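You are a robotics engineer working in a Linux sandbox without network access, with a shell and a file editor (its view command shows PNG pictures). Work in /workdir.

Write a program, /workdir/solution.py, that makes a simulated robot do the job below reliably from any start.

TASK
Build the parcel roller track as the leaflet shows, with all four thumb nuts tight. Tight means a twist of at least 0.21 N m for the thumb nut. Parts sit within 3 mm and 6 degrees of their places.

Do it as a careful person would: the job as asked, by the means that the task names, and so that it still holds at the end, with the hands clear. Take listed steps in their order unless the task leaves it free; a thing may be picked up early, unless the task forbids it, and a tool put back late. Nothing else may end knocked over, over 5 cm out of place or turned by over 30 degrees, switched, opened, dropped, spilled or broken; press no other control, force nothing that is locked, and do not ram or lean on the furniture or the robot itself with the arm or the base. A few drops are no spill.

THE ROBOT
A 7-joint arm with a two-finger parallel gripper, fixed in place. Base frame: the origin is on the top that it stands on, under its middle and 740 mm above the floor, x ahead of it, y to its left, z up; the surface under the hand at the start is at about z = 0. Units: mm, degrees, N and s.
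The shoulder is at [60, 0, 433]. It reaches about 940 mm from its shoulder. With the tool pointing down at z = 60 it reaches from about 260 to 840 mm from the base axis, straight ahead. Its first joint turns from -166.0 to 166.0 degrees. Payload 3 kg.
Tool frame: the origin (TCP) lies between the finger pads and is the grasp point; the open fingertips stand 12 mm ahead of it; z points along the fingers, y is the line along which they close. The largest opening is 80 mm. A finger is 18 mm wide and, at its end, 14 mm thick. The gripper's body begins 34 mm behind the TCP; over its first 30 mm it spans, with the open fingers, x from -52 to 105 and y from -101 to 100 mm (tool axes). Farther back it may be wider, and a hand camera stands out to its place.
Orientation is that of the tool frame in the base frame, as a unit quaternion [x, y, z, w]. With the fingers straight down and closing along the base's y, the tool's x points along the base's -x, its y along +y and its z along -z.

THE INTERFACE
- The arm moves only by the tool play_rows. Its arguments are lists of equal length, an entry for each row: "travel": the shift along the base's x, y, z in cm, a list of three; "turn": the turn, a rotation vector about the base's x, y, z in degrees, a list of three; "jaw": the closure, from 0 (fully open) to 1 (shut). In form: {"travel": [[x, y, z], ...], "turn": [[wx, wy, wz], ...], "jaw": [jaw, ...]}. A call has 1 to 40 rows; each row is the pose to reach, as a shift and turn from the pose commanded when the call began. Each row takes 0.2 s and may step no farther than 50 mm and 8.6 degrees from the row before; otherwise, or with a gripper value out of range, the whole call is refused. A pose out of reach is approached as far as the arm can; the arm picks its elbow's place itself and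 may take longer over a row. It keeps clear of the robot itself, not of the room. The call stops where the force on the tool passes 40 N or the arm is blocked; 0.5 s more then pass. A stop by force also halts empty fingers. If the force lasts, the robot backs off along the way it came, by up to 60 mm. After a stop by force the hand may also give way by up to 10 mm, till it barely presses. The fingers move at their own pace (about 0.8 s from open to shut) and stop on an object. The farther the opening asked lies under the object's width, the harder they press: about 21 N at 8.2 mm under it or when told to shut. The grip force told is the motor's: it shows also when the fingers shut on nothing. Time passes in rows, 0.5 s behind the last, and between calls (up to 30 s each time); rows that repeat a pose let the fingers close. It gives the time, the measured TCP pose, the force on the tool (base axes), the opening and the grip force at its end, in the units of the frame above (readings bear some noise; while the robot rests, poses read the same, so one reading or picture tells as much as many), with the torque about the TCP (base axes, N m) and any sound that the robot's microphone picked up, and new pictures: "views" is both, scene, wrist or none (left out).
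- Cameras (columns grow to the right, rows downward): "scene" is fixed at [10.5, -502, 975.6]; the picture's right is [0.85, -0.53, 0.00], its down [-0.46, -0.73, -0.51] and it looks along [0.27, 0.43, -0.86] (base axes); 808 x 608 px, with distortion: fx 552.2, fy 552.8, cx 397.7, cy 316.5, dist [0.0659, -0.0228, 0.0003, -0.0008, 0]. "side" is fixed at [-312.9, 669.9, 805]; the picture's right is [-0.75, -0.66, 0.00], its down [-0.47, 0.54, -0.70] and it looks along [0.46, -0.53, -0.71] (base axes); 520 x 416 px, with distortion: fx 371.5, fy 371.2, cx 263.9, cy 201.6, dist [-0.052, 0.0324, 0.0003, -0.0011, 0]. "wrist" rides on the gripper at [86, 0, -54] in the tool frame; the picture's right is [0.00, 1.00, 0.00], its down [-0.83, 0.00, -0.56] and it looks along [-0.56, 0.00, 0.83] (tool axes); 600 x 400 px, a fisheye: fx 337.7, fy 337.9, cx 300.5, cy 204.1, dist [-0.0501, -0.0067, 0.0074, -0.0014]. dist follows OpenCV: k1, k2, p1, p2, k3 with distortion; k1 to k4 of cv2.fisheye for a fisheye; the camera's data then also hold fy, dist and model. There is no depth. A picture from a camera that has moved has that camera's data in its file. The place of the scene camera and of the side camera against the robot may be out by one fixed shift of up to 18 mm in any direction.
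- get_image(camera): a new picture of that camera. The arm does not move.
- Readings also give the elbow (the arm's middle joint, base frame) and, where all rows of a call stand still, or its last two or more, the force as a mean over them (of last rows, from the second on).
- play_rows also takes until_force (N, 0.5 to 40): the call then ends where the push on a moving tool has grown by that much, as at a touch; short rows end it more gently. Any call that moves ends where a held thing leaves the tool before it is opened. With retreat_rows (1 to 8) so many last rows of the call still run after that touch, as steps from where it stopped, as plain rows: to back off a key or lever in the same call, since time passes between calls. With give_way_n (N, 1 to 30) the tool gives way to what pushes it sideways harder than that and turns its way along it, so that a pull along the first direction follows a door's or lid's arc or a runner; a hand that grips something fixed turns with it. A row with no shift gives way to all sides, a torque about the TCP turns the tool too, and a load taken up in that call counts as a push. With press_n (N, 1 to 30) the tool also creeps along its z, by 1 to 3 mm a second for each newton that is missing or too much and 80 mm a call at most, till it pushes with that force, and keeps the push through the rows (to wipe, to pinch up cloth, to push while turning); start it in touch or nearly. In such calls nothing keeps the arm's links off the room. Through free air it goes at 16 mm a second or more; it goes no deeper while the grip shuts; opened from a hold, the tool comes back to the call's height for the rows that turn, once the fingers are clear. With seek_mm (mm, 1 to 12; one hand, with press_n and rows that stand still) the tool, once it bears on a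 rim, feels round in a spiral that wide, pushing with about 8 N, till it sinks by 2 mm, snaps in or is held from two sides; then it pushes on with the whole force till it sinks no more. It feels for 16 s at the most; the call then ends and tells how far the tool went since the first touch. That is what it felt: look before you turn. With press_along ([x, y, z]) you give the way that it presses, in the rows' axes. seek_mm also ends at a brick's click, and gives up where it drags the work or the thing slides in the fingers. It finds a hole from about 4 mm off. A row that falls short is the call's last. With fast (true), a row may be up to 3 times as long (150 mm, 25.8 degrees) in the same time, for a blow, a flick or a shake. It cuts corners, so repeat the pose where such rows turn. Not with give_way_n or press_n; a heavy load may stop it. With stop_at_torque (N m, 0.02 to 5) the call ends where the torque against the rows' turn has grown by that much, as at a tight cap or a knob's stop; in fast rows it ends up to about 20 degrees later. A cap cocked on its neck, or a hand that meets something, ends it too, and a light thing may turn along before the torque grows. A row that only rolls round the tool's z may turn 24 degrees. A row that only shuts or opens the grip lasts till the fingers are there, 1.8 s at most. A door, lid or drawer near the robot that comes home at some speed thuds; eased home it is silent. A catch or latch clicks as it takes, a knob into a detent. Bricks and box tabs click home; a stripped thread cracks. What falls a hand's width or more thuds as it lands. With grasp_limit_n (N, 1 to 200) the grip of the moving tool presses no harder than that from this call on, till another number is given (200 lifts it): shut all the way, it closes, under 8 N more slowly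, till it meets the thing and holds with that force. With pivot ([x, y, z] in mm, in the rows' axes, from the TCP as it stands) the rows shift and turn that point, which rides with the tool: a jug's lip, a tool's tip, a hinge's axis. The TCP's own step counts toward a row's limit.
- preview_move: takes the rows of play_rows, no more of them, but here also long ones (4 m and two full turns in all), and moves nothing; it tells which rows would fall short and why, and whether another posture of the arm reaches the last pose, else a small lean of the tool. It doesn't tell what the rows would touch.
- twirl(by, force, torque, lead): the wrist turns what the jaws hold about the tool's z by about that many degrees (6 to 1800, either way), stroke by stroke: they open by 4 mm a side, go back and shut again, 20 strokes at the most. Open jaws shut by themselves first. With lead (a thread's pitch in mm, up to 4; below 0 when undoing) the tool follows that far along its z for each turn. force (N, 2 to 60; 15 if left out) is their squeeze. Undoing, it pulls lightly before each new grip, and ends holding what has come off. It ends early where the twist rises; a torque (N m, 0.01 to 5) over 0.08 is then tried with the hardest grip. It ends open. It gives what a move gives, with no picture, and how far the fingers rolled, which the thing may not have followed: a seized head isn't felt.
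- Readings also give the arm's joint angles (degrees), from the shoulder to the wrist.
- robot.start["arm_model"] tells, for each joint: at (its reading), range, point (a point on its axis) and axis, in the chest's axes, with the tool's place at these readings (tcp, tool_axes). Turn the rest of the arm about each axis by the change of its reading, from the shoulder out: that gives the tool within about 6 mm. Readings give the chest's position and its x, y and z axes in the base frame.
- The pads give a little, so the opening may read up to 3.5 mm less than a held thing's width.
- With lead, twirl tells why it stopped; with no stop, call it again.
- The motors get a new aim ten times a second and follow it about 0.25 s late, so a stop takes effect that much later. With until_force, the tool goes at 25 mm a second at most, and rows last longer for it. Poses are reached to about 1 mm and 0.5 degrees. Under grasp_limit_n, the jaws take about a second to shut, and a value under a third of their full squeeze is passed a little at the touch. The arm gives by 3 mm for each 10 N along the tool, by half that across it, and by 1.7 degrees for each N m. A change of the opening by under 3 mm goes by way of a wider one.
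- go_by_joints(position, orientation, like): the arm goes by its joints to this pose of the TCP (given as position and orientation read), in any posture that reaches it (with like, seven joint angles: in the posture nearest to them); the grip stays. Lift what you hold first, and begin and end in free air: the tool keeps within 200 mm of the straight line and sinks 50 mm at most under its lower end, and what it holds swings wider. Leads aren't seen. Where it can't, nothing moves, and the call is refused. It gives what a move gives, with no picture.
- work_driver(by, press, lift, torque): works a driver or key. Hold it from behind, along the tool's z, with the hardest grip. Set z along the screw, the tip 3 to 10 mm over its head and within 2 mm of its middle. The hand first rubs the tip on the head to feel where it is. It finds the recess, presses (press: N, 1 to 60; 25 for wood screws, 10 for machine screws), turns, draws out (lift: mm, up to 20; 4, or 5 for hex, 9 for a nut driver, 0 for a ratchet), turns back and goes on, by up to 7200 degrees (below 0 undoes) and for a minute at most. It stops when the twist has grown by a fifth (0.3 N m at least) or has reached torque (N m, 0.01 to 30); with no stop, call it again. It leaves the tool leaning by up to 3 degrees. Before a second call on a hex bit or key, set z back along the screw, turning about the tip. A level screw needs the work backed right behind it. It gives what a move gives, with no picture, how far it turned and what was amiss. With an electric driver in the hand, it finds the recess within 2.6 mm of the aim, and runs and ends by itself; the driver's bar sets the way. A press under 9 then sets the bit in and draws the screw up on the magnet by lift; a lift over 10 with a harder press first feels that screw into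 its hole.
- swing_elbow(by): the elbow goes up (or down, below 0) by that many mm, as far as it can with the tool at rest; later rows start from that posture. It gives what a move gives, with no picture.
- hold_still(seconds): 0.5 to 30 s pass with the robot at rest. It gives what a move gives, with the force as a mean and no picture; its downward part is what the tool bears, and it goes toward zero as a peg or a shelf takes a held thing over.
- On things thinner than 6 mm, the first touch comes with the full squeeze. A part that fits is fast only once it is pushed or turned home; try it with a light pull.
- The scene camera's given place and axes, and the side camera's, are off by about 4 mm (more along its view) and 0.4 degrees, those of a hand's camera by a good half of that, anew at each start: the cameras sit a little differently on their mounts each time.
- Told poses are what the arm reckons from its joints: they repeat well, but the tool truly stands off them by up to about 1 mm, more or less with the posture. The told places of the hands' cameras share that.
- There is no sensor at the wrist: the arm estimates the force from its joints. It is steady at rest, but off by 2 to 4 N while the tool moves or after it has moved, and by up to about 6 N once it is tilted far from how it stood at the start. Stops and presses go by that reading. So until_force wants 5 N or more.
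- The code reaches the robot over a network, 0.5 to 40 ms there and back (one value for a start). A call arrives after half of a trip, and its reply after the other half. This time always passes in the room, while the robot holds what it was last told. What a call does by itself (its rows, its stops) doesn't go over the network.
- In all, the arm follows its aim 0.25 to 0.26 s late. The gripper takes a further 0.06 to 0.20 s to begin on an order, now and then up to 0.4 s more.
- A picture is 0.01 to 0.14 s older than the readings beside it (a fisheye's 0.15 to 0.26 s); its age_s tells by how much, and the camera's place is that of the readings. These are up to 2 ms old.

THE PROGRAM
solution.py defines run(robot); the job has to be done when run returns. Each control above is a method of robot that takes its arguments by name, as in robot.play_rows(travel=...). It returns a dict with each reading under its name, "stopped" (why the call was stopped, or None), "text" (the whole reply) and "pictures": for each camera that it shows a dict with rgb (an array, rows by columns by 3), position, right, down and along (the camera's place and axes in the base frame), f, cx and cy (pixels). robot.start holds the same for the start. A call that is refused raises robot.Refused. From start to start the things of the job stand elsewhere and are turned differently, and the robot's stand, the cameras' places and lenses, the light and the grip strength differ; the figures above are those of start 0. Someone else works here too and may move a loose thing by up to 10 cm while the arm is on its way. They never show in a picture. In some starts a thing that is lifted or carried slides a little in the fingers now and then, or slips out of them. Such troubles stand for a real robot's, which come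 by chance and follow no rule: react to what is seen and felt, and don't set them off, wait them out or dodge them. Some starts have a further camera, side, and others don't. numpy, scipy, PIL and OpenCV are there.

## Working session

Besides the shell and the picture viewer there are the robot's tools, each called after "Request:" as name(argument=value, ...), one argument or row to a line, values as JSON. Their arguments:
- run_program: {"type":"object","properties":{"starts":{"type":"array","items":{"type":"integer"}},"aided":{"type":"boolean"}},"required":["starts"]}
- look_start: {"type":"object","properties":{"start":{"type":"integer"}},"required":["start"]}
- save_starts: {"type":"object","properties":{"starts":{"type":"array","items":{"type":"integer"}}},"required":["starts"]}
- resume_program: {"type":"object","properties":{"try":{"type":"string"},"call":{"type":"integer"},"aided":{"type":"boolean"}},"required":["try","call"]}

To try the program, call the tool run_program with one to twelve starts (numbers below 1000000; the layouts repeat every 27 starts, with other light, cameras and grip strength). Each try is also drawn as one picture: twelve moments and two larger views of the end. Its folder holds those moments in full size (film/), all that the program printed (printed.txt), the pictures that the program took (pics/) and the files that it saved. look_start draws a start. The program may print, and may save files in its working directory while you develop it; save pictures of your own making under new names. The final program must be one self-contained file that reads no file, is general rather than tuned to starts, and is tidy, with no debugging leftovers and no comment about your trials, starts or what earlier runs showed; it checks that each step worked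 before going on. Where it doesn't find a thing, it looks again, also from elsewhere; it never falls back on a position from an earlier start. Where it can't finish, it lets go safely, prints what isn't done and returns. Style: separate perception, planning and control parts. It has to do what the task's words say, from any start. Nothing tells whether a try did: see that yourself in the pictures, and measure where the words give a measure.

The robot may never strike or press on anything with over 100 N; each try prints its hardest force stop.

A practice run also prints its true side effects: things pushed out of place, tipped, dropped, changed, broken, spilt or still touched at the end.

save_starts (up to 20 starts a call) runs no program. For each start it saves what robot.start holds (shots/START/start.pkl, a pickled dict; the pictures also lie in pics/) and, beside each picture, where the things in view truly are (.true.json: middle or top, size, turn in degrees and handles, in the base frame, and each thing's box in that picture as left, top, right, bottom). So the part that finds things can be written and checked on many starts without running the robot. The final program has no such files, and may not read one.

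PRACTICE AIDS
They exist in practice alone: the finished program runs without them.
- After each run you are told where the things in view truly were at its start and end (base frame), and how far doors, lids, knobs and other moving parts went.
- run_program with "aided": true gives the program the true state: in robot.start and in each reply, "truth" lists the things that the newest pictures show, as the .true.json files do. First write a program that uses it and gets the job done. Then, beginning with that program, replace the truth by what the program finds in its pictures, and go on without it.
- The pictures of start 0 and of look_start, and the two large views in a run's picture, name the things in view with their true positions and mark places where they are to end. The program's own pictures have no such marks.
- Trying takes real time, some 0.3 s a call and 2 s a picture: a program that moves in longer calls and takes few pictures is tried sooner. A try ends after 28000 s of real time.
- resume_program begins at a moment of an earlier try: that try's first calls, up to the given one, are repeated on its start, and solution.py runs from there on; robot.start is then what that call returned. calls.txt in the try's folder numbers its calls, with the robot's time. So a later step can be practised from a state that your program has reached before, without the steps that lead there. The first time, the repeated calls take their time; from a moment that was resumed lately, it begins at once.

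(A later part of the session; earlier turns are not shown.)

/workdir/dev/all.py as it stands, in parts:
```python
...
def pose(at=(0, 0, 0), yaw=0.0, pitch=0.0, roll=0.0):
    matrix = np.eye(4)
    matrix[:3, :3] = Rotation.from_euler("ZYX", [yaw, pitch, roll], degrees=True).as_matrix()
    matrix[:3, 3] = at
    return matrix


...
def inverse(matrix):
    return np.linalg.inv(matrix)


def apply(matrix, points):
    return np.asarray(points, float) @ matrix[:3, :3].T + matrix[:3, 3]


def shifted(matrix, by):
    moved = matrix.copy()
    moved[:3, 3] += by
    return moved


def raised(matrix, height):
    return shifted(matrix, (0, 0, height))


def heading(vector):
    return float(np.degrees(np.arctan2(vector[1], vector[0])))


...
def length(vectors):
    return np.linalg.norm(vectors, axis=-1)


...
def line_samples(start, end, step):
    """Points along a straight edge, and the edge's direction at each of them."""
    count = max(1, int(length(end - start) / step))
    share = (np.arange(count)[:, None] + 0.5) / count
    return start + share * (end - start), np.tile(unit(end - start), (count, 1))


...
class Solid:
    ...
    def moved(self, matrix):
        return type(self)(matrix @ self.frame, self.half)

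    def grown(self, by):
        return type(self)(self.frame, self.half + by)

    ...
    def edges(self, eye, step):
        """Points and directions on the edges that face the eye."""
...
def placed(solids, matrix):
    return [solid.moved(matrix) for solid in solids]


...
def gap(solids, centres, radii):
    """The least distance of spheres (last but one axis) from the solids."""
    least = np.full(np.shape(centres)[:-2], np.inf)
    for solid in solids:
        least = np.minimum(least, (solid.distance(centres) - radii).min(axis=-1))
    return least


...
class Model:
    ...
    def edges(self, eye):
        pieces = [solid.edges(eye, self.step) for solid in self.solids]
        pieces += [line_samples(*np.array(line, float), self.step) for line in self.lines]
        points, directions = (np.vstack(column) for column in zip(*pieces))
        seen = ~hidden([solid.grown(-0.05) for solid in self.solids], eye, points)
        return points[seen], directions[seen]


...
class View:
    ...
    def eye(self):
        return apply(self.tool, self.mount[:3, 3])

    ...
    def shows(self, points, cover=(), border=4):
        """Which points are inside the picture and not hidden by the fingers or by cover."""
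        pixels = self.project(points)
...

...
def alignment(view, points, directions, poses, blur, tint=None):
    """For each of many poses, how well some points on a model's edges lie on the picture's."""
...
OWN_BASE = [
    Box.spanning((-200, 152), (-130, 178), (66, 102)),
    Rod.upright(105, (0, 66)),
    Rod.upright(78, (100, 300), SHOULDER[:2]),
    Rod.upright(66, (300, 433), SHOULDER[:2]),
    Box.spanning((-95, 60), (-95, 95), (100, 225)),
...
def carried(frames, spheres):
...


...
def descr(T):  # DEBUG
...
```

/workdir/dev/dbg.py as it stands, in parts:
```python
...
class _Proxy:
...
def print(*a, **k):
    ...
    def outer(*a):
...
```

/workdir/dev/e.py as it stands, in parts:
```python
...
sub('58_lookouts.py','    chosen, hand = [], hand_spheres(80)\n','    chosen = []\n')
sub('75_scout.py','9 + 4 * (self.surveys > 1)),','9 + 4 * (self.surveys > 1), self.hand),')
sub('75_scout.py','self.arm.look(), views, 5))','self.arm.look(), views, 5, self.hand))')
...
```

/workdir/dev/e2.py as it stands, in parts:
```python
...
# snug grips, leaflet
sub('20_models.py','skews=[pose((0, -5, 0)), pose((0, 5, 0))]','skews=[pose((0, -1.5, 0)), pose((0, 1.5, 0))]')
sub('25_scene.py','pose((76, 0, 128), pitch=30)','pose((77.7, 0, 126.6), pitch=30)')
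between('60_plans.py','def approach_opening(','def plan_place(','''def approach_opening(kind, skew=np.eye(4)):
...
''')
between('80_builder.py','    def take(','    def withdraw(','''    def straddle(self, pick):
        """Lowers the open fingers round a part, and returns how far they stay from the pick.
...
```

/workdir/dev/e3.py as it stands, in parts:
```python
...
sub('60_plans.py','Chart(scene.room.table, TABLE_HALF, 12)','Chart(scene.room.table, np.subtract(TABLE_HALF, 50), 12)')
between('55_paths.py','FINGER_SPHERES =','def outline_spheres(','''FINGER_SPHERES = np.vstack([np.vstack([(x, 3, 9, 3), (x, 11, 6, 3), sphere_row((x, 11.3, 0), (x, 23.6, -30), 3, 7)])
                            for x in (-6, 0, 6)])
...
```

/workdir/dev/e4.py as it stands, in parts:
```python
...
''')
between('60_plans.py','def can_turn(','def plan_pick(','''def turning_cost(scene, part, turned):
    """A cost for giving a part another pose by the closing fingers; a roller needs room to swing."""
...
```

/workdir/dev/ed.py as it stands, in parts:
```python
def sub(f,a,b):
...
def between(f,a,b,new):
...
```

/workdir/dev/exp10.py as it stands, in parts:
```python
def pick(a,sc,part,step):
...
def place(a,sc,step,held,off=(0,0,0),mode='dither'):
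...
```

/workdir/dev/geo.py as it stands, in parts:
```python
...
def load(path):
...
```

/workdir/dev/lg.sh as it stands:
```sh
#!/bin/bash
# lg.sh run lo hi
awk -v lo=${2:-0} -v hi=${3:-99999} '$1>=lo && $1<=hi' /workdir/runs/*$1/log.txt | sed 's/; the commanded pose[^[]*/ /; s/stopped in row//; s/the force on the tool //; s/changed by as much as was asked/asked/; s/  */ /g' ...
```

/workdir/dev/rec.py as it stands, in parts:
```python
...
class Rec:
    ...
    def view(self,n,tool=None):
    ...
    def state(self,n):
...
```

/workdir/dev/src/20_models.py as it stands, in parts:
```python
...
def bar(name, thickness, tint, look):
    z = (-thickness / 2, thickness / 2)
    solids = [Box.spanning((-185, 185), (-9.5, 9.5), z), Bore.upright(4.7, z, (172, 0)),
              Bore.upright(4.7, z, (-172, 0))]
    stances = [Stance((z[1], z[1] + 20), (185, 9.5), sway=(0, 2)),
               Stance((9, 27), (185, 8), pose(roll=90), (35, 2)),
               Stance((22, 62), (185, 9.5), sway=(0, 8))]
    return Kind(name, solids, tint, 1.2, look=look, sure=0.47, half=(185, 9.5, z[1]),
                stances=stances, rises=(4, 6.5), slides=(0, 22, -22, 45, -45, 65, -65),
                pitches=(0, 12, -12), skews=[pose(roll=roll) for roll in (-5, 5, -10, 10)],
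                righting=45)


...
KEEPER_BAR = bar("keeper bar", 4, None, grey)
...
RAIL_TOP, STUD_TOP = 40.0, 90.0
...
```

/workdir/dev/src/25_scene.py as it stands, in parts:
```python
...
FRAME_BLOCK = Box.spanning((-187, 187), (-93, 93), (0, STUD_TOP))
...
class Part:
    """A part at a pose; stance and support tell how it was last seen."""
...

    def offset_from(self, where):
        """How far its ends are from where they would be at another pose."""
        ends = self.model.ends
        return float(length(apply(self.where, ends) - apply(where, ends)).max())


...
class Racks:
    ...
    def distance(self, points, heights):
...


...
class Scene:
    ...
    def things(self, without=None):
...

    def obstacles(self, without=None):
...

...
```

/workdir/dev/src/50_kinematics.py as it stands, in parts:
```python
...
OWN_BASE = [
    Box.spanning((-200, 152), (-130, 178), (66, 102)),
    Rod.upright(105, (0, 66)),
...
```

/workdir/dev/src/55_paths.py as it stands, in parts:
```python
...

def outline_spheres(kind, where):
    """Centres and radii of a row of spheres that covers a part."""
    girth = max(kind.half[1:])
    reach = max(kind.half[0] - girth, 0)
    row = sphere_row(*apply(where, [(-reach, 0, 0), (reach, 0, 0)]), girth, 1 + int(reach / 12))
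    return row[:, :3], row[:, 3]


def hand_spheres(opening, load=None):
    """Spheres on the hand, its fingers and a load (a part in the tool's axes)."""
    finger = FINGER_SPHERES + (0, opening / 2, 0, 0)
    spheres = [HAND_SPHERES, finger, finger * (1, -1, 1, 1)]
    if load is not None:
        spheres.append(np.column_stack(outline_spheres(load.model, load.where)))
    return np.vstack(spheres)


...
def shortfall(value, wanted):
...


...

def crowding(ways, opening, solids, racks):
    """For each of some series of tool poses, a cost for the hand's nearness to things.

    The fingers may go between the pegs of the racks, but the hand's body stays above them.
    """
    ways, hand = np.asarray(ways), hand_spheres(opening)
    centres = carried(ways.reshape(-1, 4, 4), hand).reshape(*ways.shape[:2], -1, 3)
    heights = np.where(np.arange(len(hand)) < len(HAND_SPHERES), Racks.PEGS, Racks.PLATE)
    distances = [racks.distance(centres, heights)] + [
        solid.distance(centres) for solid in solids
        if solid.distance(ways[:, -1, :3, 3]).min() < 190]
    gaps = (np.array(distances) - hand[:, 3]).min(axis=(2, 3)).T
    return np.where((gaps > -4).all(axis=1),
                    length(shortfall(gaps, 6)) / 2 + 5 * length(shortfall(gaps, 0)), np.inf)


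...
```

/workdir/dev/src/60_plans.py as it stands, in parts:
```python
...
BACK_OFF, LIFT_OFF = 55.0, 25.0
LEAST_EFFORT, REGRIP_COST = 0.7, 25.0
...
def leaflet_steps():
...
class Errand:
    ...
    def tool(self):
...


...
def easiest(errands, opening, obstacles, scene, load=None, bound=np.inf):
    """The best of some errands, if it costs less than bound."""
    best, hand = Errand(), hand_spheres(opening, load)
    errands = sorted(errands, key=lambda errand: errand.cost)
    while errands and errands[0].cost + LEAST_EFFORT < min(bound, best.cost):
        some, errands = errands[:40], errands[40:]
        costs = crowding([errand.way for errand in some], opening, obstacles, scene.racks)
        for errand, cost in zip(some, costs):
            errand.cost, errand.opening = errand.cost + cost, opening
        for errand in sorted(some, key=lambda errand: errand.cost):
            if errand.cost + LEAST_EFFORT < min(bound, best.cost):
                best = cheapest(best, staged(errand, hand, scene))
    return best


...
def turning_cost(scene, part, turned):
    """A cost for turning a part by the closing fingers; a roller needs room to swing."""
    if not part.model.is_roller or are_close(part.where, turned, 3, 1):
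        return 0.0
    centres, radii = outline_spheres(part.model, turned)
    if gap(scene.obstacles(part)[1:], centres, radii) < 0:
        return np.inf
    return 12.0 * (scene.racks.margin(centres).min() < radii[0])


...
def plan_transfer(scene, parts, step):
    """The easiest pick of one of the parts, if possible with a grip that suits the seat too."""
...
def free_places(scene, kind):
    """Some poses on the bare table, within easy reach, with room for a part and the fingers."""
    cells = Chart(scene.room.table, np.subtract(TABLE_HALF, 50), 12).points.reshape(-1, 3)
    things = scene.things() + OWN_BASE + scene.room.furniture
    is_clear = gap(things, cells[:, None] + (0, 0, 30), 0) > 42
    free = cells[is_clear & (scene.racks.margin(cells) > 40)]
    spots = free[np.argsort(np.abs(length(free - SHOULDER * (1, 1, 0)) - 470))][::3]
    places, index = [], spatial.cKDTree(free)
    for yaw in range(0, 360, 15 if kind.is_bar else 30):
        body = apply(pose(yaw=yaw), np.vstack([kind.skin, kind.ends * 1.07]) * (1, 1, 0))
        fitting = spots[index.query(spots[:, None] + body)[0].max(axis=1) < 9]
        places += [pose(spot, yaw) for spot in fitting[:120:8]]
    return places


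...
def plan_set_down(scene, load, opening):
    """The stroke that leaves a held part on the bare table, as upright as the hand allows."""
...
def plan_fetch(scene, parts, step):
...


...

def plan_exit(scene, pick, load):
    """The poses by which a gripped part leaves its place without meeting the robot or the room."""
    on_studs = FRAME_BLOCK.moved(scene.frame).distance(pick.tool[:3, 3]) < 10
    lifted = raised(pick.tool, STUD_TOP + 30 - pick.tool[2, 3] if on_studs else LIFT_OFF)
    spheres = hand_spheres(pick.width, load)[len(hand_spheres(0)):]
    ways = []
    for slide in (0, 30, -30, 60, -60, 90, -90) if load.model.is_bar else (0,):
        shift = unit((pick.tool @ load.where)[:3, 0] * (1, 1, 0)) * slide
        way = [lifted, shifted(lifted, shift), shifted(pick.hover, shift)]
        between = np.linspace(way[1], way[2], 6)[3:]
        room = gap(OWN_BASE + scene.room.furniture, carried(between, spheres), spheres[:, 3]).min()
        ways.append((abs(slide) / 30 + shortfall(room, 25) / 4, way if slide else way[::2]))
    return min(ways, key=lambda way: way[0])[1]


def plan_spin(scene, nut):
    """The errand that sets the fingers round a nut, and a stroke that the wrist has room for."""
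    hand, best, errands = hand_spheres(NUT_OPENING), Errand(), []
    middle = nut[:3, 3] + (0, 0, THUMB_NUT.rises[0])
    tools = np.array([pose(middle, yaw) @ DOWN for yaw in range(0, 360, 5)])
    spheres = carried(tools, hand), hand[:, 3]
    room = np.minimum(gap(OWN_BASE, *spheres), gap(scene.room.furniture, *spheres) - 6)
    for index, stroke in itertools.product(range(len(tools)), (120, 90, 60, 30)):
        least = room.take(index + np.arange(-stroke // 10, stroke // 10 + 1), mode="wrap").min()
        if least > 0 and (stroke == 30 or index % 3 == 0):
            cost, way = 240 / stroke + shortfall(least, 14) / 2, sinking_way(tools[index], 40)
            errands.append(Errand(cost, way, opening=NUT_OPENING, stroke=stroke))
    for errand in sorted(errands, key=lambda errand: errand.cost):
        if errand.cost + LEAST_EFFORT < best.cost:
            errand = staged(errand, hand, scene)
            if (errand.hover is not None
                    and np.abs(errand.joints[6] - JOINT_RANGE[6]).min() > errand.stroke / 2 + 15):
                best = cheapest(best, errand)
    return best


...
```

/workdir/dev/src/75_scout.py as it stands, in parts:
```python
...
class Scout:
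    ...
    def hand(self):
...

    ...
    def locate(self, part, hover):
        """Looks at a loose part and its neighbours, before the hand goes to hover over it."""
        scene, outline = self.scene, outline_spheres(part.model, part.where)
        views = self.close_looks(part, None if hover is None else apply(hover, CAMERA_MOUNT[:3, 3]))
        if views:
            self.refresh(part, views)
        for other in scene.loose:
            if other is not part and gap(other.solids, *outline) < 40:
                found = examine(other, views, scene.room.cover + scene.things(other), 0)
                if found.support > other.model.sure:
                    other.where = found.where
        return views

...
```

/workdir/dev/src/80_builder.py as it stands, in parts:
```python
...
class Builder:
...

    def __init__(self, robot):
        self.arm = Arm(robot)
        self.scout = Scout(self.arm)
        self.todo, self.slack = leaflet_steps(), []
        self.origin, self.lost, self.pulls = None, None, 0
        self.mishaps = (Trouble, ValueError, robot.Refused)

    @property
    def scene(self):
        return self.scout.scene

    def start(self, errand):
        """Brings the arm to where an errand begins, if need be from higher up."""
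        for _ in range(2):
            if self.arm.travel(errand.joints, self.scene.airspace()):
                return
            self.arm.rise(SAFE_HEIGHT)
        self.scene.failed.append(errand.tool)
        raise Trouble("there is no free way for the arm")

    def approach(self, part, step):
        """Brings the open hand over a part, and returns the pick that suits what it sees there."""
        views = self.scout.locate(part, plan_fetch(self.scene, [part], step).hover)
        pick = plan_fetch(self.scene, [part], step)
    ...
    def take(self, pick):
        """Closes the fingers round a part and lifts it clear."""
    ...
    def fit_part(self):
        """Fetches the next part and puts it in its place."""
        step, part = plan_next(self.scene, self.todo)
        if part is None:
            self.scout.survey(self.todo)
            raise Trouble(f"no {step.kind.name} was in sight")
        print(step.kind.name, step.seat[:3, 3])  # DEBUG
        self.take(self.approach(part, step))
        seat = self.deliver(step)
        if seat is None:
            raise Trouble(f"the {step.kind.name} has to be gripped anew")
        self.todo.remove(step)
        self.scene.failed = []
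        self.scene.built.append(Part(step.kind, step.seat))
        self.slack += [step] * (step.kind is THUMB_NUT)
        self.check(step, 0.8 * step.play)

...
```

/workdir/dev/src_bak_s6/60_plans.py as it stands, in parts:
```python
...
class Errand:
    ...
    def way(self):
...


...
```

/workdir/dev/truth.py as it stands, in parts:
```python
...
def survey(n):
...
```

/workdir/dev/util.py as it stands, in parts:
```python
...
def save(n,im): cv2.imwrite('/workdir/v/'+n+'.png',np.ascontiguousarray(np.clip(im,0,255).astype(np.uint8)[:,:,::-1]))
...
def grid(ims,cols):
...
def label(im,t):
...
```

```bash
cd /workdir/dev; cat truth.py | head -40; cat > t85.py <<'E'
from rec import *
def meas(vs):
    for v in vs:
        e=v.edges(1.0); v.edges=(lambda e: lambda *a: e)(e)
    def score(p0,p1):
        P,D=line_samples(np.array(p0,float),np.array(p1,float),8); s=0;c=0
        for v in vs:
            if length(v.eye-P.mean(0))>520: continue
            ok=v.shows(P)
            if ok.sum()<5: continue
            s+=alignment(v,P[ok],D[ok],np.eye(4)[None],1.0)[0]; c+=ok.sum()
        return s/max(c,1),c
    out=[]
    for name,f,rng in (('+y',lambda u,z:((-20,u,z),(140,u,z)),np.arange(100,300,2)),('-y',lambda u,z:((-20,u,z),(140,u,z)),np.arange(-300,-100,2)),('+x',lambda u,z:((u,-110,z),(u,110,z)),np.arange(120,220,2))):
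        A=np.array([[score(*f(u,z)) for u in rng] for z in (68,102)]); S=A[...,0].sum(0); k=S.argmax()
        out.append(f'{name} {rng[k]} {A[0,k,0]:.2f} {A[1,k,0]:.2f} n{A[1,k,1]:.0f}')
    return '  '.join(out)
for d in sorted(glob.glob('/workdir/runs/04[23]_*')):
    r=Rec(d.split('/')[-1]); print(d[-14:],int(d.split('start')[1])%27,meas([r.view(n,r.tools[n][0]) for n in sorted(r.tools) if length(r.tools[n][0][:2,3])<400][:40]),flush=True)
for n in range(54,81):
    room,vs=survey(n); print(n,n%27,descr(room.table).round()[[0,1,3]],meas(vs),flush=True)
E
OMP_NUM_THREADS=1 python3 t85.py
```

```text
from util import *
def things(i):
    out={}
    for f in sorted(glob.glob(f'/workdir/shots/{i}/pics/*.true.json')):
        for t in json.load(open(f))['things']: out[(t['name'],tuple(t['centre']))]=t
    return list(out.values())
def frame_of(i):
    t=[t for t in things(i) if t['name']=='track frame'][0]; return pose((*t['centre'][:2],0),t['yaw'])
RUNS={int(d.split('start')[-1]):d for d in sorted(glob.glob('/workdir/runs/01[12]_start*')+glob.glob('/workdir/runs/005_*'))}
def ringv(n):
    vs=[view(f) for f in sorted(glob.glob(RUNS[n]+"/pics/*_wrist.png"))[1:]]; c=Calibration(vs); return [c.correct(v) for v in vs]
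NAMED={k.name:k for k in (STEEL_ROLLER,BRAKE_ROLLER,END_STOP,KEEPER_BAR,GUIDE_RAIL,SPACER,THUMB_NUT)}
def true_parts(i):
    out=[]
    for t in things(i):
        k=NAMED.get(t['name'])
        if k: out.append(Part(k,pose(t['centre'],t['yaw']+(90 if k in(STEEL_ROLLER,BRAKE_ROLLER,END_STOP) else 0))))
    return out
def furnish(T,L): return [s.grown(4) for s in placed(FURNITURE,T)+[LEAFLET_BOARD.moved(L)]]
SURV={int(d.split('start')[-1]):d for d in sorted(glob.glob('/workdir/runs/03[123]_start*'))}
def survey(n):
    d=pickle.load(open(SURV[n]+'/survey.pkl','rb')); vs=[]
    for x in d['views']:
        v=View.__new__(View); v.__dict__.update(x); v.image=np.float32(v.image)*d['gain']; v.cover=placed(finger_solids(80),v.tool); v.fields={}; vs.append(v)
    if n==76:
        for v in vs: v.image=v.image/d['gain']; v.mount=CAMERA_MOUNT
        c=Calibration(vs[:5]); vs=[c.correct(v) for v in vs]
    return Room(d['table'],d['leaflet']),vs
s/042_start110 2 +y 214 0.44 0.74 n109  -y -130 0.15 0.48 n70  +x 148 0.60 0.57 n112
s/042_start113 5 +y 216 0.34 0.59 n42  -y -130 0.41 0.56 n32  +x 148 0.60 0.51 n109
s/042_start132 24 +y 216 0.64 0.59 n90  -y -130 0.25 0.46 n26  +x 146 0.65 0.58 n81
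ns/042_start95 14 +y 216 0.46 0.84 n12  -y -130 0.16 0.70 n37  +x 148 0.63 0.52 n129
s/043_start104 23 +y 216 0.66 0.91 n17  -y -300 0.27 0.32 n69  +x 146 0.69 0.69 n66
ns/043_start89 8 +y 216 0.25 0.59 n66  -y -130 0.33 0.60 n12  +x 146 0.73 0.34 n108
ns/043_start90 9 +y 216 0.27 0.59 n136  -y -130 0.16 0.48 n136  +x 148 0.68 0.75 n268
ns/043_start98 17 +y 216 0.68 0.61 n149  -y -128 0.31 0.41 n36  +x 150 0.41 0.87 n73
54 0 [294. 145.  -0.] +y 216 0.83 0.92 n16  -y -150 0.13 0.90 n7  +x 218 0.08 0.04 n22
55 1 [294. 142.  -0.] +y 216 0.85 0.91 n16  -y -150 0.15 0.90 n7  +x 218 0.11 0.07 n23
56 2 [294. 145.  -0.] +y 216 0.89 0.89 n16  -y -148 0.15 0.86 n6  +x 218 0.25 0.05 n23
57 3 [294. 244.   0.] +y 216 0.56 0.95 n9  -y -130 0.93 0.00 n0  +x 164 0.19 0.00 n0
58 4 [294. 245.   0.] +y 214 0.94 0.00 n0  -y -150 0.15 0.83 n7  +x 206 0.13 0.01 n8
59 5 [244. 295.   0.] +y 216 0.82 0.00 n0  -y -150 0.05 0.93 n8  +x 180 0.06 0.00 n0
60 6 [295. 142.  -0.] +y 214 0.86 0.85 n16  -y -150 0.09 0.84 n29  +x 212 0.01 0.04 n8
61 7 [294. 146.   0.] +y 216 0.89 0.88 n16  -y -150 0.08 0.89 n20  +x 218 0.57 0.42 n8
62 8 [294. 246.   0.] +y 216 0.65 0.94 n9  -y -150 0.08 0.91 n20  +x 188 0.03 0.08 n5
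63 9 [295. 145.  -0.] +y 216 0.90 0.92 n17  -y -150 0.11 0.91 n29  +x 212 0.75 0.39 n7
64 10 [294. 145.   0.] +y 216 0.91 0.81 n16  -y -150 0.10 0.87 n7  +x 202 0.04 0.04 n5
65 11 [294. 244.   0.] +y 216 0.42 0.95 n9  -y -150 0.18 0.90 n20  +x 204 0.14 0.02 n16
66 12 [294. 345.  -0.] +y 216 0.87 0.94 n16  -y -268 0.39 0.65 n47  +x 204 -0.01 0.12 n13
67 13 [450.  36. -45.] +y 216 0.84 0.74 n16  -y -150 0.11 0.84 n20  +x 192 0.01 0.09 n5
68 14 [294. 295.   0.] +y 214 0.96 0.00 n0  -y -150 0.15 0.84 n7  +x 206 0.12 0.01 n7
69 15 [294. 144.  -0.] +y 216 0.89 0.92 n15  -y -150 0.11 0.91 n5  +x 208 0.04 0.00 n14
70 16 [295. 294.  -0.] +y 216 0.90 0.00 n0  -y -150 0.14 0.90 n20  +x 202 0.10 0.02 n9
71 17 [243. 195.   0.] +y 214 0.93 0.13 n20  -y -128 0.93 0.00 n0  +x 214 0.27 -0.04 n13
72 18 [294. 245.   0.] +y 224 0.11 0.94 n5  -y -150 0.10 0.86 n13  +x 204 0.11 0.01 n8
73 19 [294. 243.  -0.] +y 216 0.62 0.94 n9  -y -150 0.12 0.92 n20  +x 202 0.15 0.02 n16
74 20 [380. -41. -45.] +y 214 0.91 0.93 n16  -y -148 0.10 0.93 n6  +x 204 0.03 0.04 n12
75 21 [295. 195.  -0.] +y 216 0.47 0.87 n9  -y -150 0.09 0.93 n8  +x 166 0.15 0.00 n0
76 22 [299. 242.  -0.] +y 216 0.22 0.93 n8  -y -152 0.13 0.63 n7  +x 202 0.14 0.01 n12
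77 23 [241. 295.  -0.] +y 216 0.73 0.00 n0  -y -150 0.12 0.84 n7  +x 120 0.00 0.00 n0
78 24 [295. 345.  -0.] +y 216 0.88 0.94 n16  -y -268 0.48 0.64 n47  +x 198 0.02 0.00 n0
79 25 [294. 244.   0.] +y 216 0.40 0.95 n8  -y -152 0.17 0.85 n11  +x 208 0.06 0.01 n17
80 26 [294.  44.  -0.] +y 216 0.63 0.85 n9  -y -146 0.03 0.96 n5  +x 216 0.06 0.18 n17
```

```bash
cd /workdir/dev; cp -r src src_bak_s12; sed -i 's/Box.spanning((-200, 152), (-130, 178), (66, 102))/Box.spanning((-200, 152), (-130, 218), (66, 102))/' src/50_kinematics.py; ./lg.sh 043_start90 300 700 170 | grep -v "refused" | head -70; grep -c . /workdir/runs/043_start90/calls.txt; cat > t82.py <<'E'
from rec import *
r=Rec('043_start90')
ns=[n for n in sorted(r.tools) if 335<n<420]
print(ns)
ims=[label(r.view(n,r.tools[n][0]).image,n) for n in ns[:12]]
save('a',grid(ims,3))
for n in ns[:6]:
    T=r.truth[n]; T=T.get('things',T) if isinstance(T,dict) else T
    print(n,[(t['centre'],t.get('yaw'),t.get('size')) for t in T if t['name']=='keeper bar'])
print(T[0])
E
OMP_NUM_THREADS=1 python3 t82.py
```

```text
 301 504 miss [ 0.5 -0. -0. ]
 302 505 gap 18.2
 304 507 place 6 36 [ 55. 19. 9. 159. 127. -4. 28.]
 310 515 held [-0. -0. 0.4 -0. -0. -0. ] 0.68
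 310 515 frame 0.4 0.62
 315 524 wiggled to -5.5
 317 526 held [ 0. -0. -0.2 -0.1 -0. 0. ] 0.76
 317 526 ends [ 0.5 -0.2]
 323 535 frame 0.8 0.65
 323 535 seat [ 0. 0.1 1.3 0. 0.3 -1.6] 0.76
 323 535 keeper bar [ 0. 78. 42.]
 328 545 see [370.2 -91.2 19.2 -0. -0. -0. ] [ 0.3 0.8 -1.8] 0.66 0.77 0
 328 545 pick 9 [ 22. 4. -12.] 12 25 [-16. 21. -0. 153. -11. 17. -5.]
 333 554 see [370.2 -91.8 20.2 0.1 -0. -0. ] [ 0.1 -0.5 1.1] 0.66 0.73 0
 336 559 miss [-0. -0.4 -0.1]
 337 560 gap 18.5
 339 562 place 2 22 [ 65. 22. -27. 154. 2. 14. -52.]
 344 569 held [ 1.3 0.2 -13.5 -0.2 -3.9 0. ] 0.67
 344 569 frame 3.9 0.26
 345 571 stop: the held thing left the tool [349.1 200.2 135.4]
 345 571 Setback: the keeper bar slipped out of the fingers.
 350 580 search []
 390 637 survey [296.9 169.2 0. -91.3 -0. -0. ] ['gu64', 'gu61', 'ke40', 'th76', 'th71', 'th69', 'th68', 'sp62', 'sp60', 'sp60', 'sp55']
 395 671 gauge [-0.7 -0.3 -0.1] 0.57
 395 671 keeper bar [ 0. 78. 42.]
 402 689 see [489.8 138.8 32.2 90.1 2.1 -0. ] [ 1.1 -45.4 2.9] 0.29 0.18 2
 402 689 search []
 402 689 Setback: the keeper bar was not where it had been seen.
 442 738 survey [297. 169.3 0. -91.2 -0. -0. ] ['gu62', 'gu61', 'th73', 'th68', 'th68', 'th68', 'sp62', 'sp60', 'sp59', 'sp58']
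 448 776 gauge [-0.6 -0.3 -0. ] 0.58
 448 776 Setback: no keeper bar was in sight.
 489 827 survey [297.1 169.1 0. -91.2 -0. -0. ] ['gu66', 'gu61', 'th77', 'th74', 'th71', 'th67', 'sp63', 'sp63', 'sp62', 'sp56']
 495 863 gauge [-0.8 -0.1 -0.1] 0.55
 495 863 Setback: no keeper bar was in sight.
 535 913 survey [297.1 169.1 0. -91.2 -0. 0. ] ['gu61', 'gu57', 'ke39', 'th75', 'th73', 'th71', 'th69', 'sp64', 'sp62', 'sp59', 'sp59']
 541 949 gauge [-0.4 -0.3 -0. ] 0.58
 541 949 Setback: no keeper bar was in sight.
 542 950 keeper bar [ 0. 78. 42.]
 547 961 see [492.7 189.9 32. 88.7 -0.7 0.1] [ 7.4 -3.1 -5.8] 0.24 0.3 2
 558 980 search [(array([424.8, -54.9, 14.8, 98.9, -0.4, 60.9]), 0.58)]
 558 980 Setback: the keeper bar was not where it had been seen.
 559 983 keeper bar [ 0. 78. 42.]
 567 1000 see [405.2 -1.2 15.2 97.7 1.5 -3.8] [-19.6 53.8 0.4] 0.0 0.3 1
 574 1015 search []
 574 1015 Setback: the keeper bar was not where it had been seen.
 615 1070 survey [297. 169.3 0. -91.2 -0. -0. ] ['gu61', 'gu60', 'th74', 'th71', 'th71', 'th65', 'sp64', 'sp60', 'sp60', 'sp58']
 621 1104 gauge [-0.5 -0.2 -0. ] 0.57
 621 1104 Setback: no keeper bar was in sight.
 663 1159 survey [297. 169.1 0. -91.2 -0. -0. ] ['gu62', 'gu61', 'th75', 'th73', 'th69', 'th67', 'sp62', 'sp62', 'sp61', 'sp60']
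 668 1190 gauge [-0.5 -0.2 -0. ] 0.58
 668 1190 Setback: no keeper bar was in sight.
 669 1191 ## in build
 669 1191 Traceback (most recent call last):
 669 1191 ## robot 1191 s, real 1672 s, cpu 233 s
669
[344, 348, 350, 354, 356, 358, 360, 362, 364, 366, 368, 370, 372, 374, 376, 378, 381, 383, 385, 387, 390, 392, 395, 398, 402, 407, 409, 411, 413, 415, 417, 419]
344 [([375.0, 168.0, 104.0], 89.0, [370.0, 19.0, 4.0]), ([220.0, 172.0, 42.0], -91.0, [370.0, 19.0, 4.0])]
348 [([357.0, 168.0, 71.0], 96.0, [370.0, 19.0, 4.0]), ([220.0, 172.0, 42.0], -91.0, [370.0, 19.0, 4.0])]
350 [([357.0, 168.0, 71.0], 96.0, [370.0, 19.0, 4.0]), ([220.0, 172.0, 42.0], -91.0, [370.0, 19.0, 4.0])]
354 [([357.0, 168.0, 71.0], 96.0, [370.0, 19.0, 4.0]), ([220.0, 172.0, 42.0], -91.0, [370.0, 19.0, 4.0])]
356 [([357.0, 168.0, 71.0], 96.0, [370.0, 19.0, 4.0]), ([220.0, 172.0, 42.0], -91.0, [370.0, 19.0, 4.0])]
358 [([357.0, 168.0, 71.0], 96.0, [370.0, 19.0, 4.0]), ([220.0, 172.0, 42.0], -91.0, [370.0, 19.0, 4.0])]
{'name': 'track frame', 'centre': [297.0, 170.0, 45.0], 'size': [370.0, 176.0, 90.0], 'yaw': -91.0, 'tilt': 0, 'foot_top_z': [0.0, 90.0]}
```

View /workdir/v/a.png

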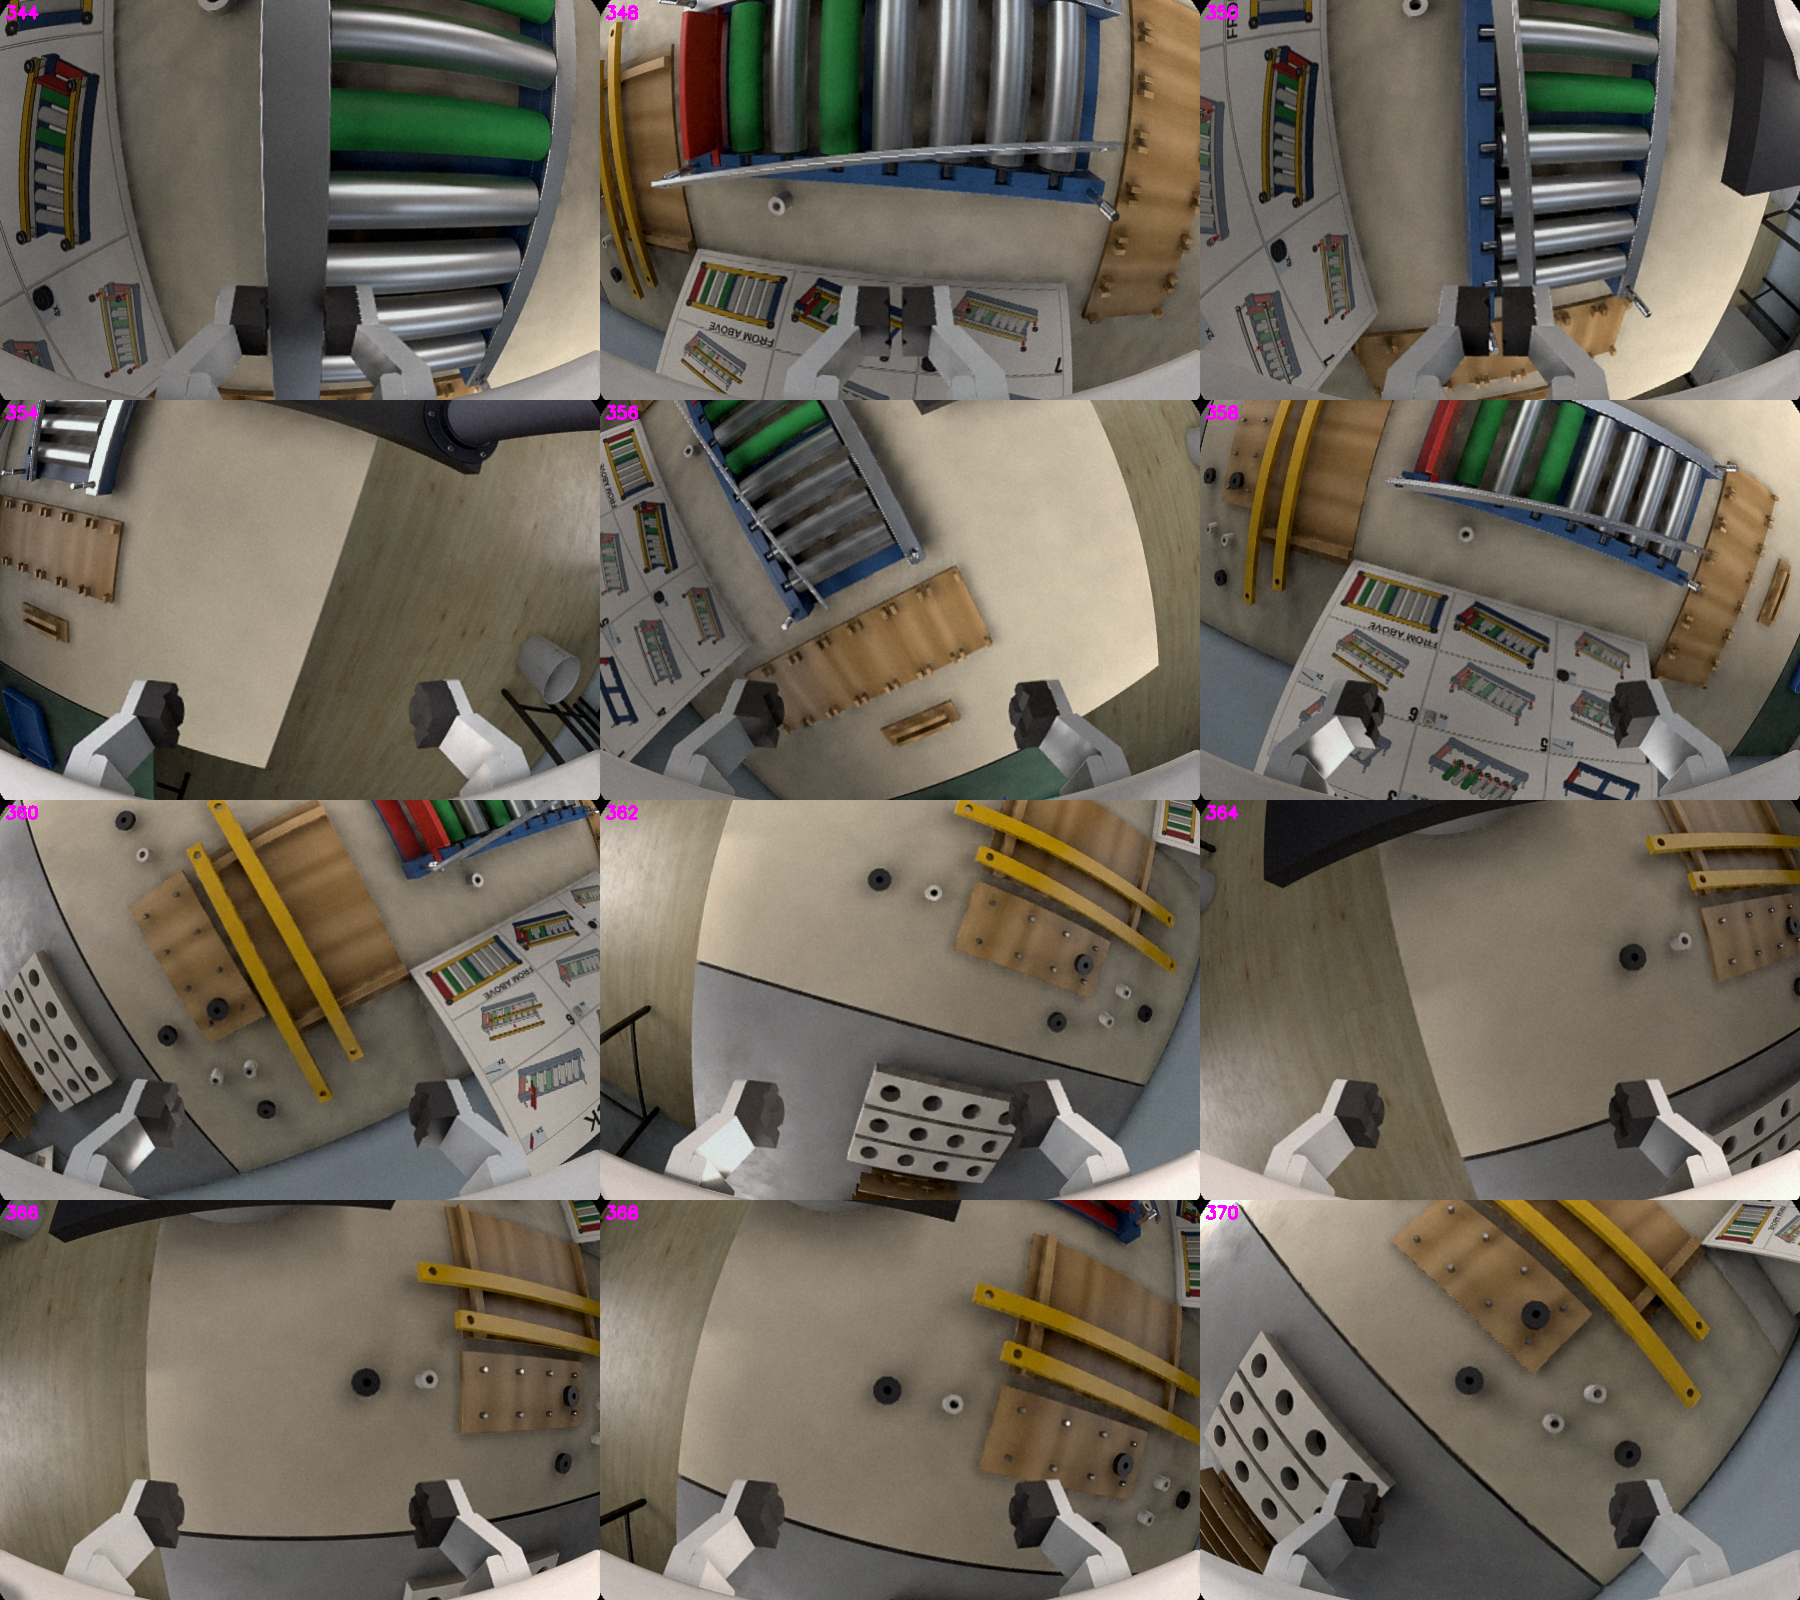

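```bash
cd /workdir/runs; ls -d 03[4-9]* 04* | tr '\n' ' '; echo; for d in 03[5-9]* 04[0-3]*; do f=$d/log.txt; [ -f $f ] || f=$d/printed.txt; n=$(grep -c " gap " $f); echo "$d picks=$n $(grep -i "slipped\|left the tool" $f | cut -c1-90 | tr '\n' '|')"; done; grep -h "set down" -A3 03[5-9]*/log.txt 04*/log.txt | cut -c1-120 | head -60
```

```text
034_start0 035_start10 036_start2 036_start23 036_start24 036_start8 037_start2 037_start23 037_start24 037_start26 038_start13 038_start2 038_start23 038_start26 039_start105 039_start83 039_start86 039_start94 040_start14 040_start24 040_start5 040_start8 041_start14 041_start20 041_start24 041_start8 042_start110 042_start113 042_start132 042_start95 043_start104 043_start89 043_start90 043_start98 044_start98 
035_start10 picks=20 Setback: the keeper bar slipped out of the fingers.|
036_start2 picks=1 
036_start23 picks=2 
036_start24 picks=2 
036_start8 picks=4 
037_start2 picks=1 
037_start23 picks=3 
037_start24 picks=4 
037_start26 picks=1 
038_start13 picks=1 
038_start2 picks=2 
038_start23 picks=2 
038_start26 picks=2 
039_start105 picks=3 
039_start83 picks=5   54   110    stop: stopped in row 5: the held thing left the tool; the commanded pose is |  54   110 Setback: the steel roller slipped out of the fingers.| 108   217 Setback: the steel roller slipped out of the fingers.|
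039_start86 picks=22  109   193 Setback: the brake roller slipped out of the fingers.|1065  1822    stop: stopped in row 5: the held thing left the tool; the commanded pose is |1065  1822 Setback: the thumb nut slipped out of the fingers.|
039_start94 picks=20 
040_start14 picks=0 
040_start24 picks=0 
040_start5 picks=0 
040_start8 picks=0 
041_start14 picks=3 
041_start20 picks=1 
041_start24 picks=2 
041_start8 picks=2 
042_start110 picks=23  246   474    stop: stopped in row 5: the held thing left the tool; the commanded pose is | 246   474 Setback: the steel roller slipped out of the fingers.| 732  1288 Setback: the guide rail slipped out of the fingers.|
042_start113 picks=21 
042_start132 picks=20 
042_start95 picks=23  564  1012 Setback: the guide rail slipped out of the fingers.|
043_start104 picks=10 
043_start89 picks=21 
043_start90 picks=11  165   288    stop: stopped in row 5: the held thing left the tool; the commanded pose is | 165   288 Setback: the steel roller slipped out of the fingers.| 345   571    stop: the held thing left the tool; the commanded pose is now the measured o| 345   571 Setback: the keeper bar slipped out of the fingers.|
043_start98 picks=10 
  81   178    set down [-57.1 455.2  20. ] 0
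  92   194    search [(array([-56.9, 455.6,   9.5,  -0. ,  -0. ,   0. ]), 0.51)]
  92   194 ## ok
  92   194 ## case spacer [ 337. -222.   10.] 1
--
 110   221    set down [ 22.7 471.2  20.4] 1
 121   239    search [(array([ 23.4, 471.6,   9. ,  -0. ,  -0. ,   0. ]), 0.44)]
 121   239 ## ok
 121   239 The roller track is built and its four nuts are tight.
--
 112   241    set down [-48.1 456.2  18.6] 29
 126   269    search [(array([-47.7, 459.4,   7.3,   0. ,   0. ,  -0. ]), 0.74)]
 126   269 ## ok
 126   269 The roller track is built and its four nuts are tight.
--
 133   262    set down [ 56.  469.8  19.3] 1
 145   280    search [(array([ 56. , 469.4,  14.5, 179.9,   0.4,  -0. ]), 0.5)]
 148   287    see [  55.7  470.    15.3 -179.6    0.4    0.1] [-0.3  0.6  0.8] 0.61 0.61
 148   287    pick 4 [-0.  4.  0.] 0 36 [ 90.  30.   0. 139.  -3.  11. -88.]
--
 195   366    set down [ 55.9 469.7  19.2] 1
 208   386    search [(array([ 56. , 469. ,  14.5,  -0.6,  -0.5,   0. ]), 0.49)]
 208   386 ## case thumb nut [  84. -159.    4.] 14
 212   396    see [  85.1 -160.2    5.6   -0.1   -0.     0. ] [ 1.  -1.3  1.9] 0.7 0.7
--
 227   420    set down [-47.6 532.   19.3] 39
 238   443    search [(array([-48. , 534.5,   5.4,   0. ,  -0. ,  -0. ]), 0.68)]
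 238   443 ## ok
 238   443 The roller track is built and its four nuts are tight.
--
  86   181    set down [-105.   440.3   20.5] 0
  90   189    stop: stopped in row 12: the force on the tool changed by as much as was asked; the commanded pose now lie
  97   198    search [(array([-104.9,  440.4,    9.1,    0. ,   -0. ,   -0. ]), 0.47)]
  97   198 ## ok
--
 116   230    set down [ 54.7 471.6  21.1] 0
 128   248    search [(array([ 55.4, 472.2,   9.3,  -0. ,  -0. ,   0. ]), 0.47)]
 128   248 ## ok
 128   248 ## case spacer [ 337. -221.   11.] 1
--
 146   281    set down [-41.1 463.8  20.7] 0
 157   299    search [(array([-42. , 463.9,   9.4,  -0. ,  -0. ,   0. ]), 0.48)]
 157   299 ## ok
 157   299 The roller track is built and its four nuts are tight.
--
  55   139    set down [-48.5 500.9  23.6] 0
  56   140    stop: the force on the tool passed its limit at 55 N (the readings are from after the stop); the commanded
  57   141    stop: stopped in row 1: the force on the tool passed its limit at 43 N (the readings are from after the st
  57   141 Setback: the arm was stopped on its way.
  58   143    set down [-48.5 500.9  23.6] 0
  64   155    stop: stopped in row 12: the force on the tool changed by as much as was asked; the commanded pose now lie
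  71   166    search [(array([-50.3, 460.5,  14.3,  89.4,  -0.5,  -0. ]), 0.5)]
  73   170    see [-50.  460.9  15.4  89.4   0.1   0. ] [0.3 0.4 1.2] 0.64 0.64 0
--
 153   312    set down [-48.4 456.6  19. ] 29
 166   339    search [(array([-48.2, 459.6,   6.2,   0. ,  -0. ,  -0. ]), 0.73)]
 166   339 ## ok
 166   339 The roller track is built and its four nuts are tight.
--
  53   123    set down [ 409.9 -347.5   17.9] 1
```

```bash
cd /workdir/dev; cat ed.py; python3 - <<'E'
from ed import *
sub('55_paths.py','''def crowding(ways, opening, solids, racks):
    """For each of some series of tool poses, a cost for the hand's nearness to things.
''','''def crowding(ways, hand, solids, racks):
    """For each of some series of tool poses, a cost for the hand's nearness to things.
''')
sub('55_paths.py','''    ways, hand = np.asarray(ways), hand_spheres(opening)
''','''    ways, reach = np.asarray(ways), length(hand[:, :3]).max() + 80
''')
sub('55_paths.py','''.min() < 190]''','''.min() < reach]''')
sub('60_plans.py','''        costs = crowding([errand.way for errand in some], opening, obstacles, scene.racks)
''','''        costs = crowding([errand.way for errand in some], hand_spheres(opening), obstacles,
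                         scene.racks)
''')
between('60_plans.py','def plan_exit(','def plan_spin(','''def plan_clearing(scene, todo):
    """A loose part that the next step would hem in, and its own step; there may be none."""
    addition = Part(todo[0].kind, todo[0].seat)
    later = replace(scene, built=scene.built + [addition])
    solids, steps = placed(addition.solids, scene.frame), {step.kind: step for step in todo}
    for part in scene.loose if not addition.model.is_roller else ():
        step = steps.get(part.model, todo[0])
        if step.kind is not todo[0].kind and gap(solids, *part.spheres) < 105:
            cost = plan_transfer(later, [part], step).cost
            if cost > REGRIP_COST and cost > plan_transfer(scene, [part], step).cost + 12:
                return part, step
    return None


def plan_exit(scene, pick, load):
    """The poses by which a gripped part leaves its place; a bar may have to move aside first."""
    on_studs = FRAME_BLOCK.moved(scene.frame).distance(pick.tool[:3, 3]) < 10
    lifted = raised(pick.tool, STUD_TOP + 30 - pick.tool[2, 3] if on_studs else LIFT_OFF)
    if on_studs or not load.model.is_bar:
        return [lifted, pick.hover]
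    shifts = sorted(itertools.product(range(-90, 91, 15), range(-60, 61, 20), [0]), key=length)
    shifts = apply(pose(yaw=heading((pick.tool @ load.where)[:3, 0])), shifts)
    ways = np.array([np.vstack([
        np.linspace(lifted, shifted(lifted, shift), 8),
        np.linspace(shifted(lifted, shift), shifted(pick.hover, shift), 6)]) for shift in shifts])
    hand, (centres, radii) = hand_spheres(pick.width, load), load.spheres
    room = gap(OWN_BASE + scene.room.furniture, carried(ways[:, -3:].reshape(-1, 4, 4), centres),
               radii).reshape(-1, 3).min(axis=1)
    costs = (length(shifts) / 30 + shortfall(room, 25) / 4
             + 2 * crowding(ways, hand, scene.obstacles() + OWN_BASE, scene.racks))
    best = costs.argmin()
    return list(ways[best, [0, 7, -1] if best else [0, -1]])


''')
# spheres as a property of Part
between('55_paths.py','def outline_spheres(','def hand_spheres(','')
sub('55_paths.py','np.column_stack(outline_spheres(load.model, load.where))','np.column_stack(load.spheres)')
sub('25_scene.py','''    def offset_from(self, where):''','''    @property
    def spheres(self):
        """Centres and radii of a row of spheres that covers the part."""
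        girth = max(self.model.half[1:])
        reach = max(self.model.half[0] - girth, 0)
        centres = np.outer(np.linspace(-reach, reach, 1 + int(reach / 12)), (1, 0, 0))
        return apply(self.where, centres), np.full(len(centres), girth)

    def offset_from(self, where):''')
sub('60_plans.py','centres, radii = outline_spheres(part.model, turned)','centres, radii = Part(part.model, turned).spheres')
sub('75_scout.py','''        scene, outline = self.scene, outline_spheres(part.model, part.where)
''','''        scene, spheres = self.scene, part.spheres
''')
sub('75_scout.py','gap(other.solids, *outline)','gap(other.solids, *spheres)')
sub('20_models.py','rises=(4, 6.5), slides','rises=(4, 6.5, 12.3 - z[1]), slides')
sub('60_plans.py','''    things = scene.things() + OWN_BASE + scene.room.furniture
''','''    things = (scene.things() + [FRAME_BLOCK.grown(45).moved(scene.frame)] + OWN_BASE
              + scene.room.furniture)
''')
sub('80_builder.py','''        """Fetches the next part and puts it in its place."""
''','''        """Fetches the next part and puts it in its place, unless another has to make way."""
        hemmed_in = plan_clearing(self.scene, self.todo)
        if hemmed_in:
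            print("clearing", hemmed_in[0].model.name)  # DEBUG
            self.take(self.approach(*hemmed_in))
            return
''')
E
grep -n "outline_spheres" src/*.py; cat lib.py; cat > t86.py <<'E'
from rec import *
for run,n in (('043_start104',283),('043_start98',411),('043_start90',323),('043_start89',330)):
    r=Rec(run); sc,todo,*_=r.state(n); print(run,todo[0].kind.name)
    for p in [p for p in sc.loose if p.model is KEEPER_BAR]:
        t=time.time(); e=plan_fetch(sc,[p],[s for s in todo if s.kind is KEEPER_BAR][0]); t1=time.time()-t
        if e.part:
            s2=replace(sc,loose=[q for q in sc.loose if q is not p]); t=time.time(); w=plan_exit(s2,e,Part(p.model,e.held))
            print('  ',p.where[:3,3].round(),round(e.cost),descr(inverse(e.held)).round()[[0,2,4]],[(x[:3,3]-e.tool[:3,3]).round() for x in w],round(t1,1),round(time.time()-t,1))
        else: print('  ',p.where[:3,3].round(),'none',t1)
    sc.built=sc.built[:7]; t=time.time(); c=plan_clearing(sc,leaflet_steps()[7:]); print('  clearing',c and c[0].where[:3,3],time.time()-t)
    if c:
        e=plan_fetch(sc,[c[0]],c[1]); sc.loose.remove(c[0]); L=Part(KEEPER_BAR,e.held); print('  ',e.cost,descr(inverse(e.held)).round(),[(x[:3,3]-e.tool[:3,3]).round() for x in plan_exit(sc,e,L)])
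        d=plan_set_down(sc,L,25); print('  down',d.cost,descr(d.tool).round()); 
        P=Part(KEEPER_BAR,d.tool@e.held); P.where[2,3]=2; sc.loose.append(P); e=plan_fetch(sc,[P],c[1]); print('  again',e.cost,descr(inverse(e.held)).round(1))
E
OMP_NUM_THREADS=1 python3 t86.py
```

```text
def sub(f,a,b):
    s=open('src/'+f).read(); assert s.count(a)==1,(f,s.count(a),a); open('src/'+f,'w').write(s.replace(a,b))
def between(f,a,b,new):
    s=open('src/'+f).read(); i=s.index(a); j=s.index(b,i) if b else len(s); open('src/'+f,'w').write(s[:i]+new+s[j:])
import glob as _g
exec(compile(''.join(open(f).read() for f in sorted(_g.glob('/workdir/dev/src/*.py'))),'/workdir/dev/all.py','exec'))
open('/workdir/dev/all.py','w').write(''.join(open(f).read() for f in sorted(_g.glob('/workdir/dev/src/*.py'))))
np.set_printoptions(precision=2,suppress=True,linewidth=160)
043_start104 keeper bar
   [319.  15.  22.] 13 [-0.  4.  0.] [array([ 0.,  0., 25.]), array([45.,  0., 25.]), array([45., -5., 80.])] 3.3 0.6
   [320.  58.  20.] none 1.5638182163238525
  clearing [319.56  57.86  19.97] 3.768054485321045
   6.16184267252123 [ -0.   0.   4. 180.   0. 180.] [array([ 0.,  0., 25.]), array([ 45., -60.,  25.]), array([ 45., -60.,  80.])]
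  down 4.985104868319167 [  75.  742.   12. -165.    0. -180.]
  again 15.060886971170483 [  0.    0.   10.3 180.    0.  180. ]
043_start98 keeper bar
   [317. -48.  21.] 7 [-0.  4.  0.] [array([ 0.,  0., 25.]), array([ 45., -20.,  25.]), array([ 45., -20.,  80.])] 0.6 0.6
   [318. -85.  21.] 7 [-0.  4.  0.] [array([ 0.,  0., 25.]), array([45.,  0., 25.]), array([45.,  0., 80.])] 0.3 0.5
  clearing None 0.0015330314636230469
043_start90 keeper bar
   [370. -92.  21.] 8 [45.  4.  0.] [array([ 0.,  0., 25.]), array([ -0., -20.,  25.]), array([ -0., -20.,  80.])] 0.8 0.6
  clearing None 1.7354252338409424
043_start89 keeper bar
   [369. -35.  21.] 7 [-0.  4.  0.] [array([ 0.,  0., 25.]), array([ 0., -0., 80.])] 0.6 0.6
   [369.   7.  21.] 11 [-0.  4. 12.] [array([ 0.,  0., 25.]), array([ 15., -20.,  25.]), array([  4., -20.,  79.])] 2.0 0.6
  clearing None 1.0537996292114258
```

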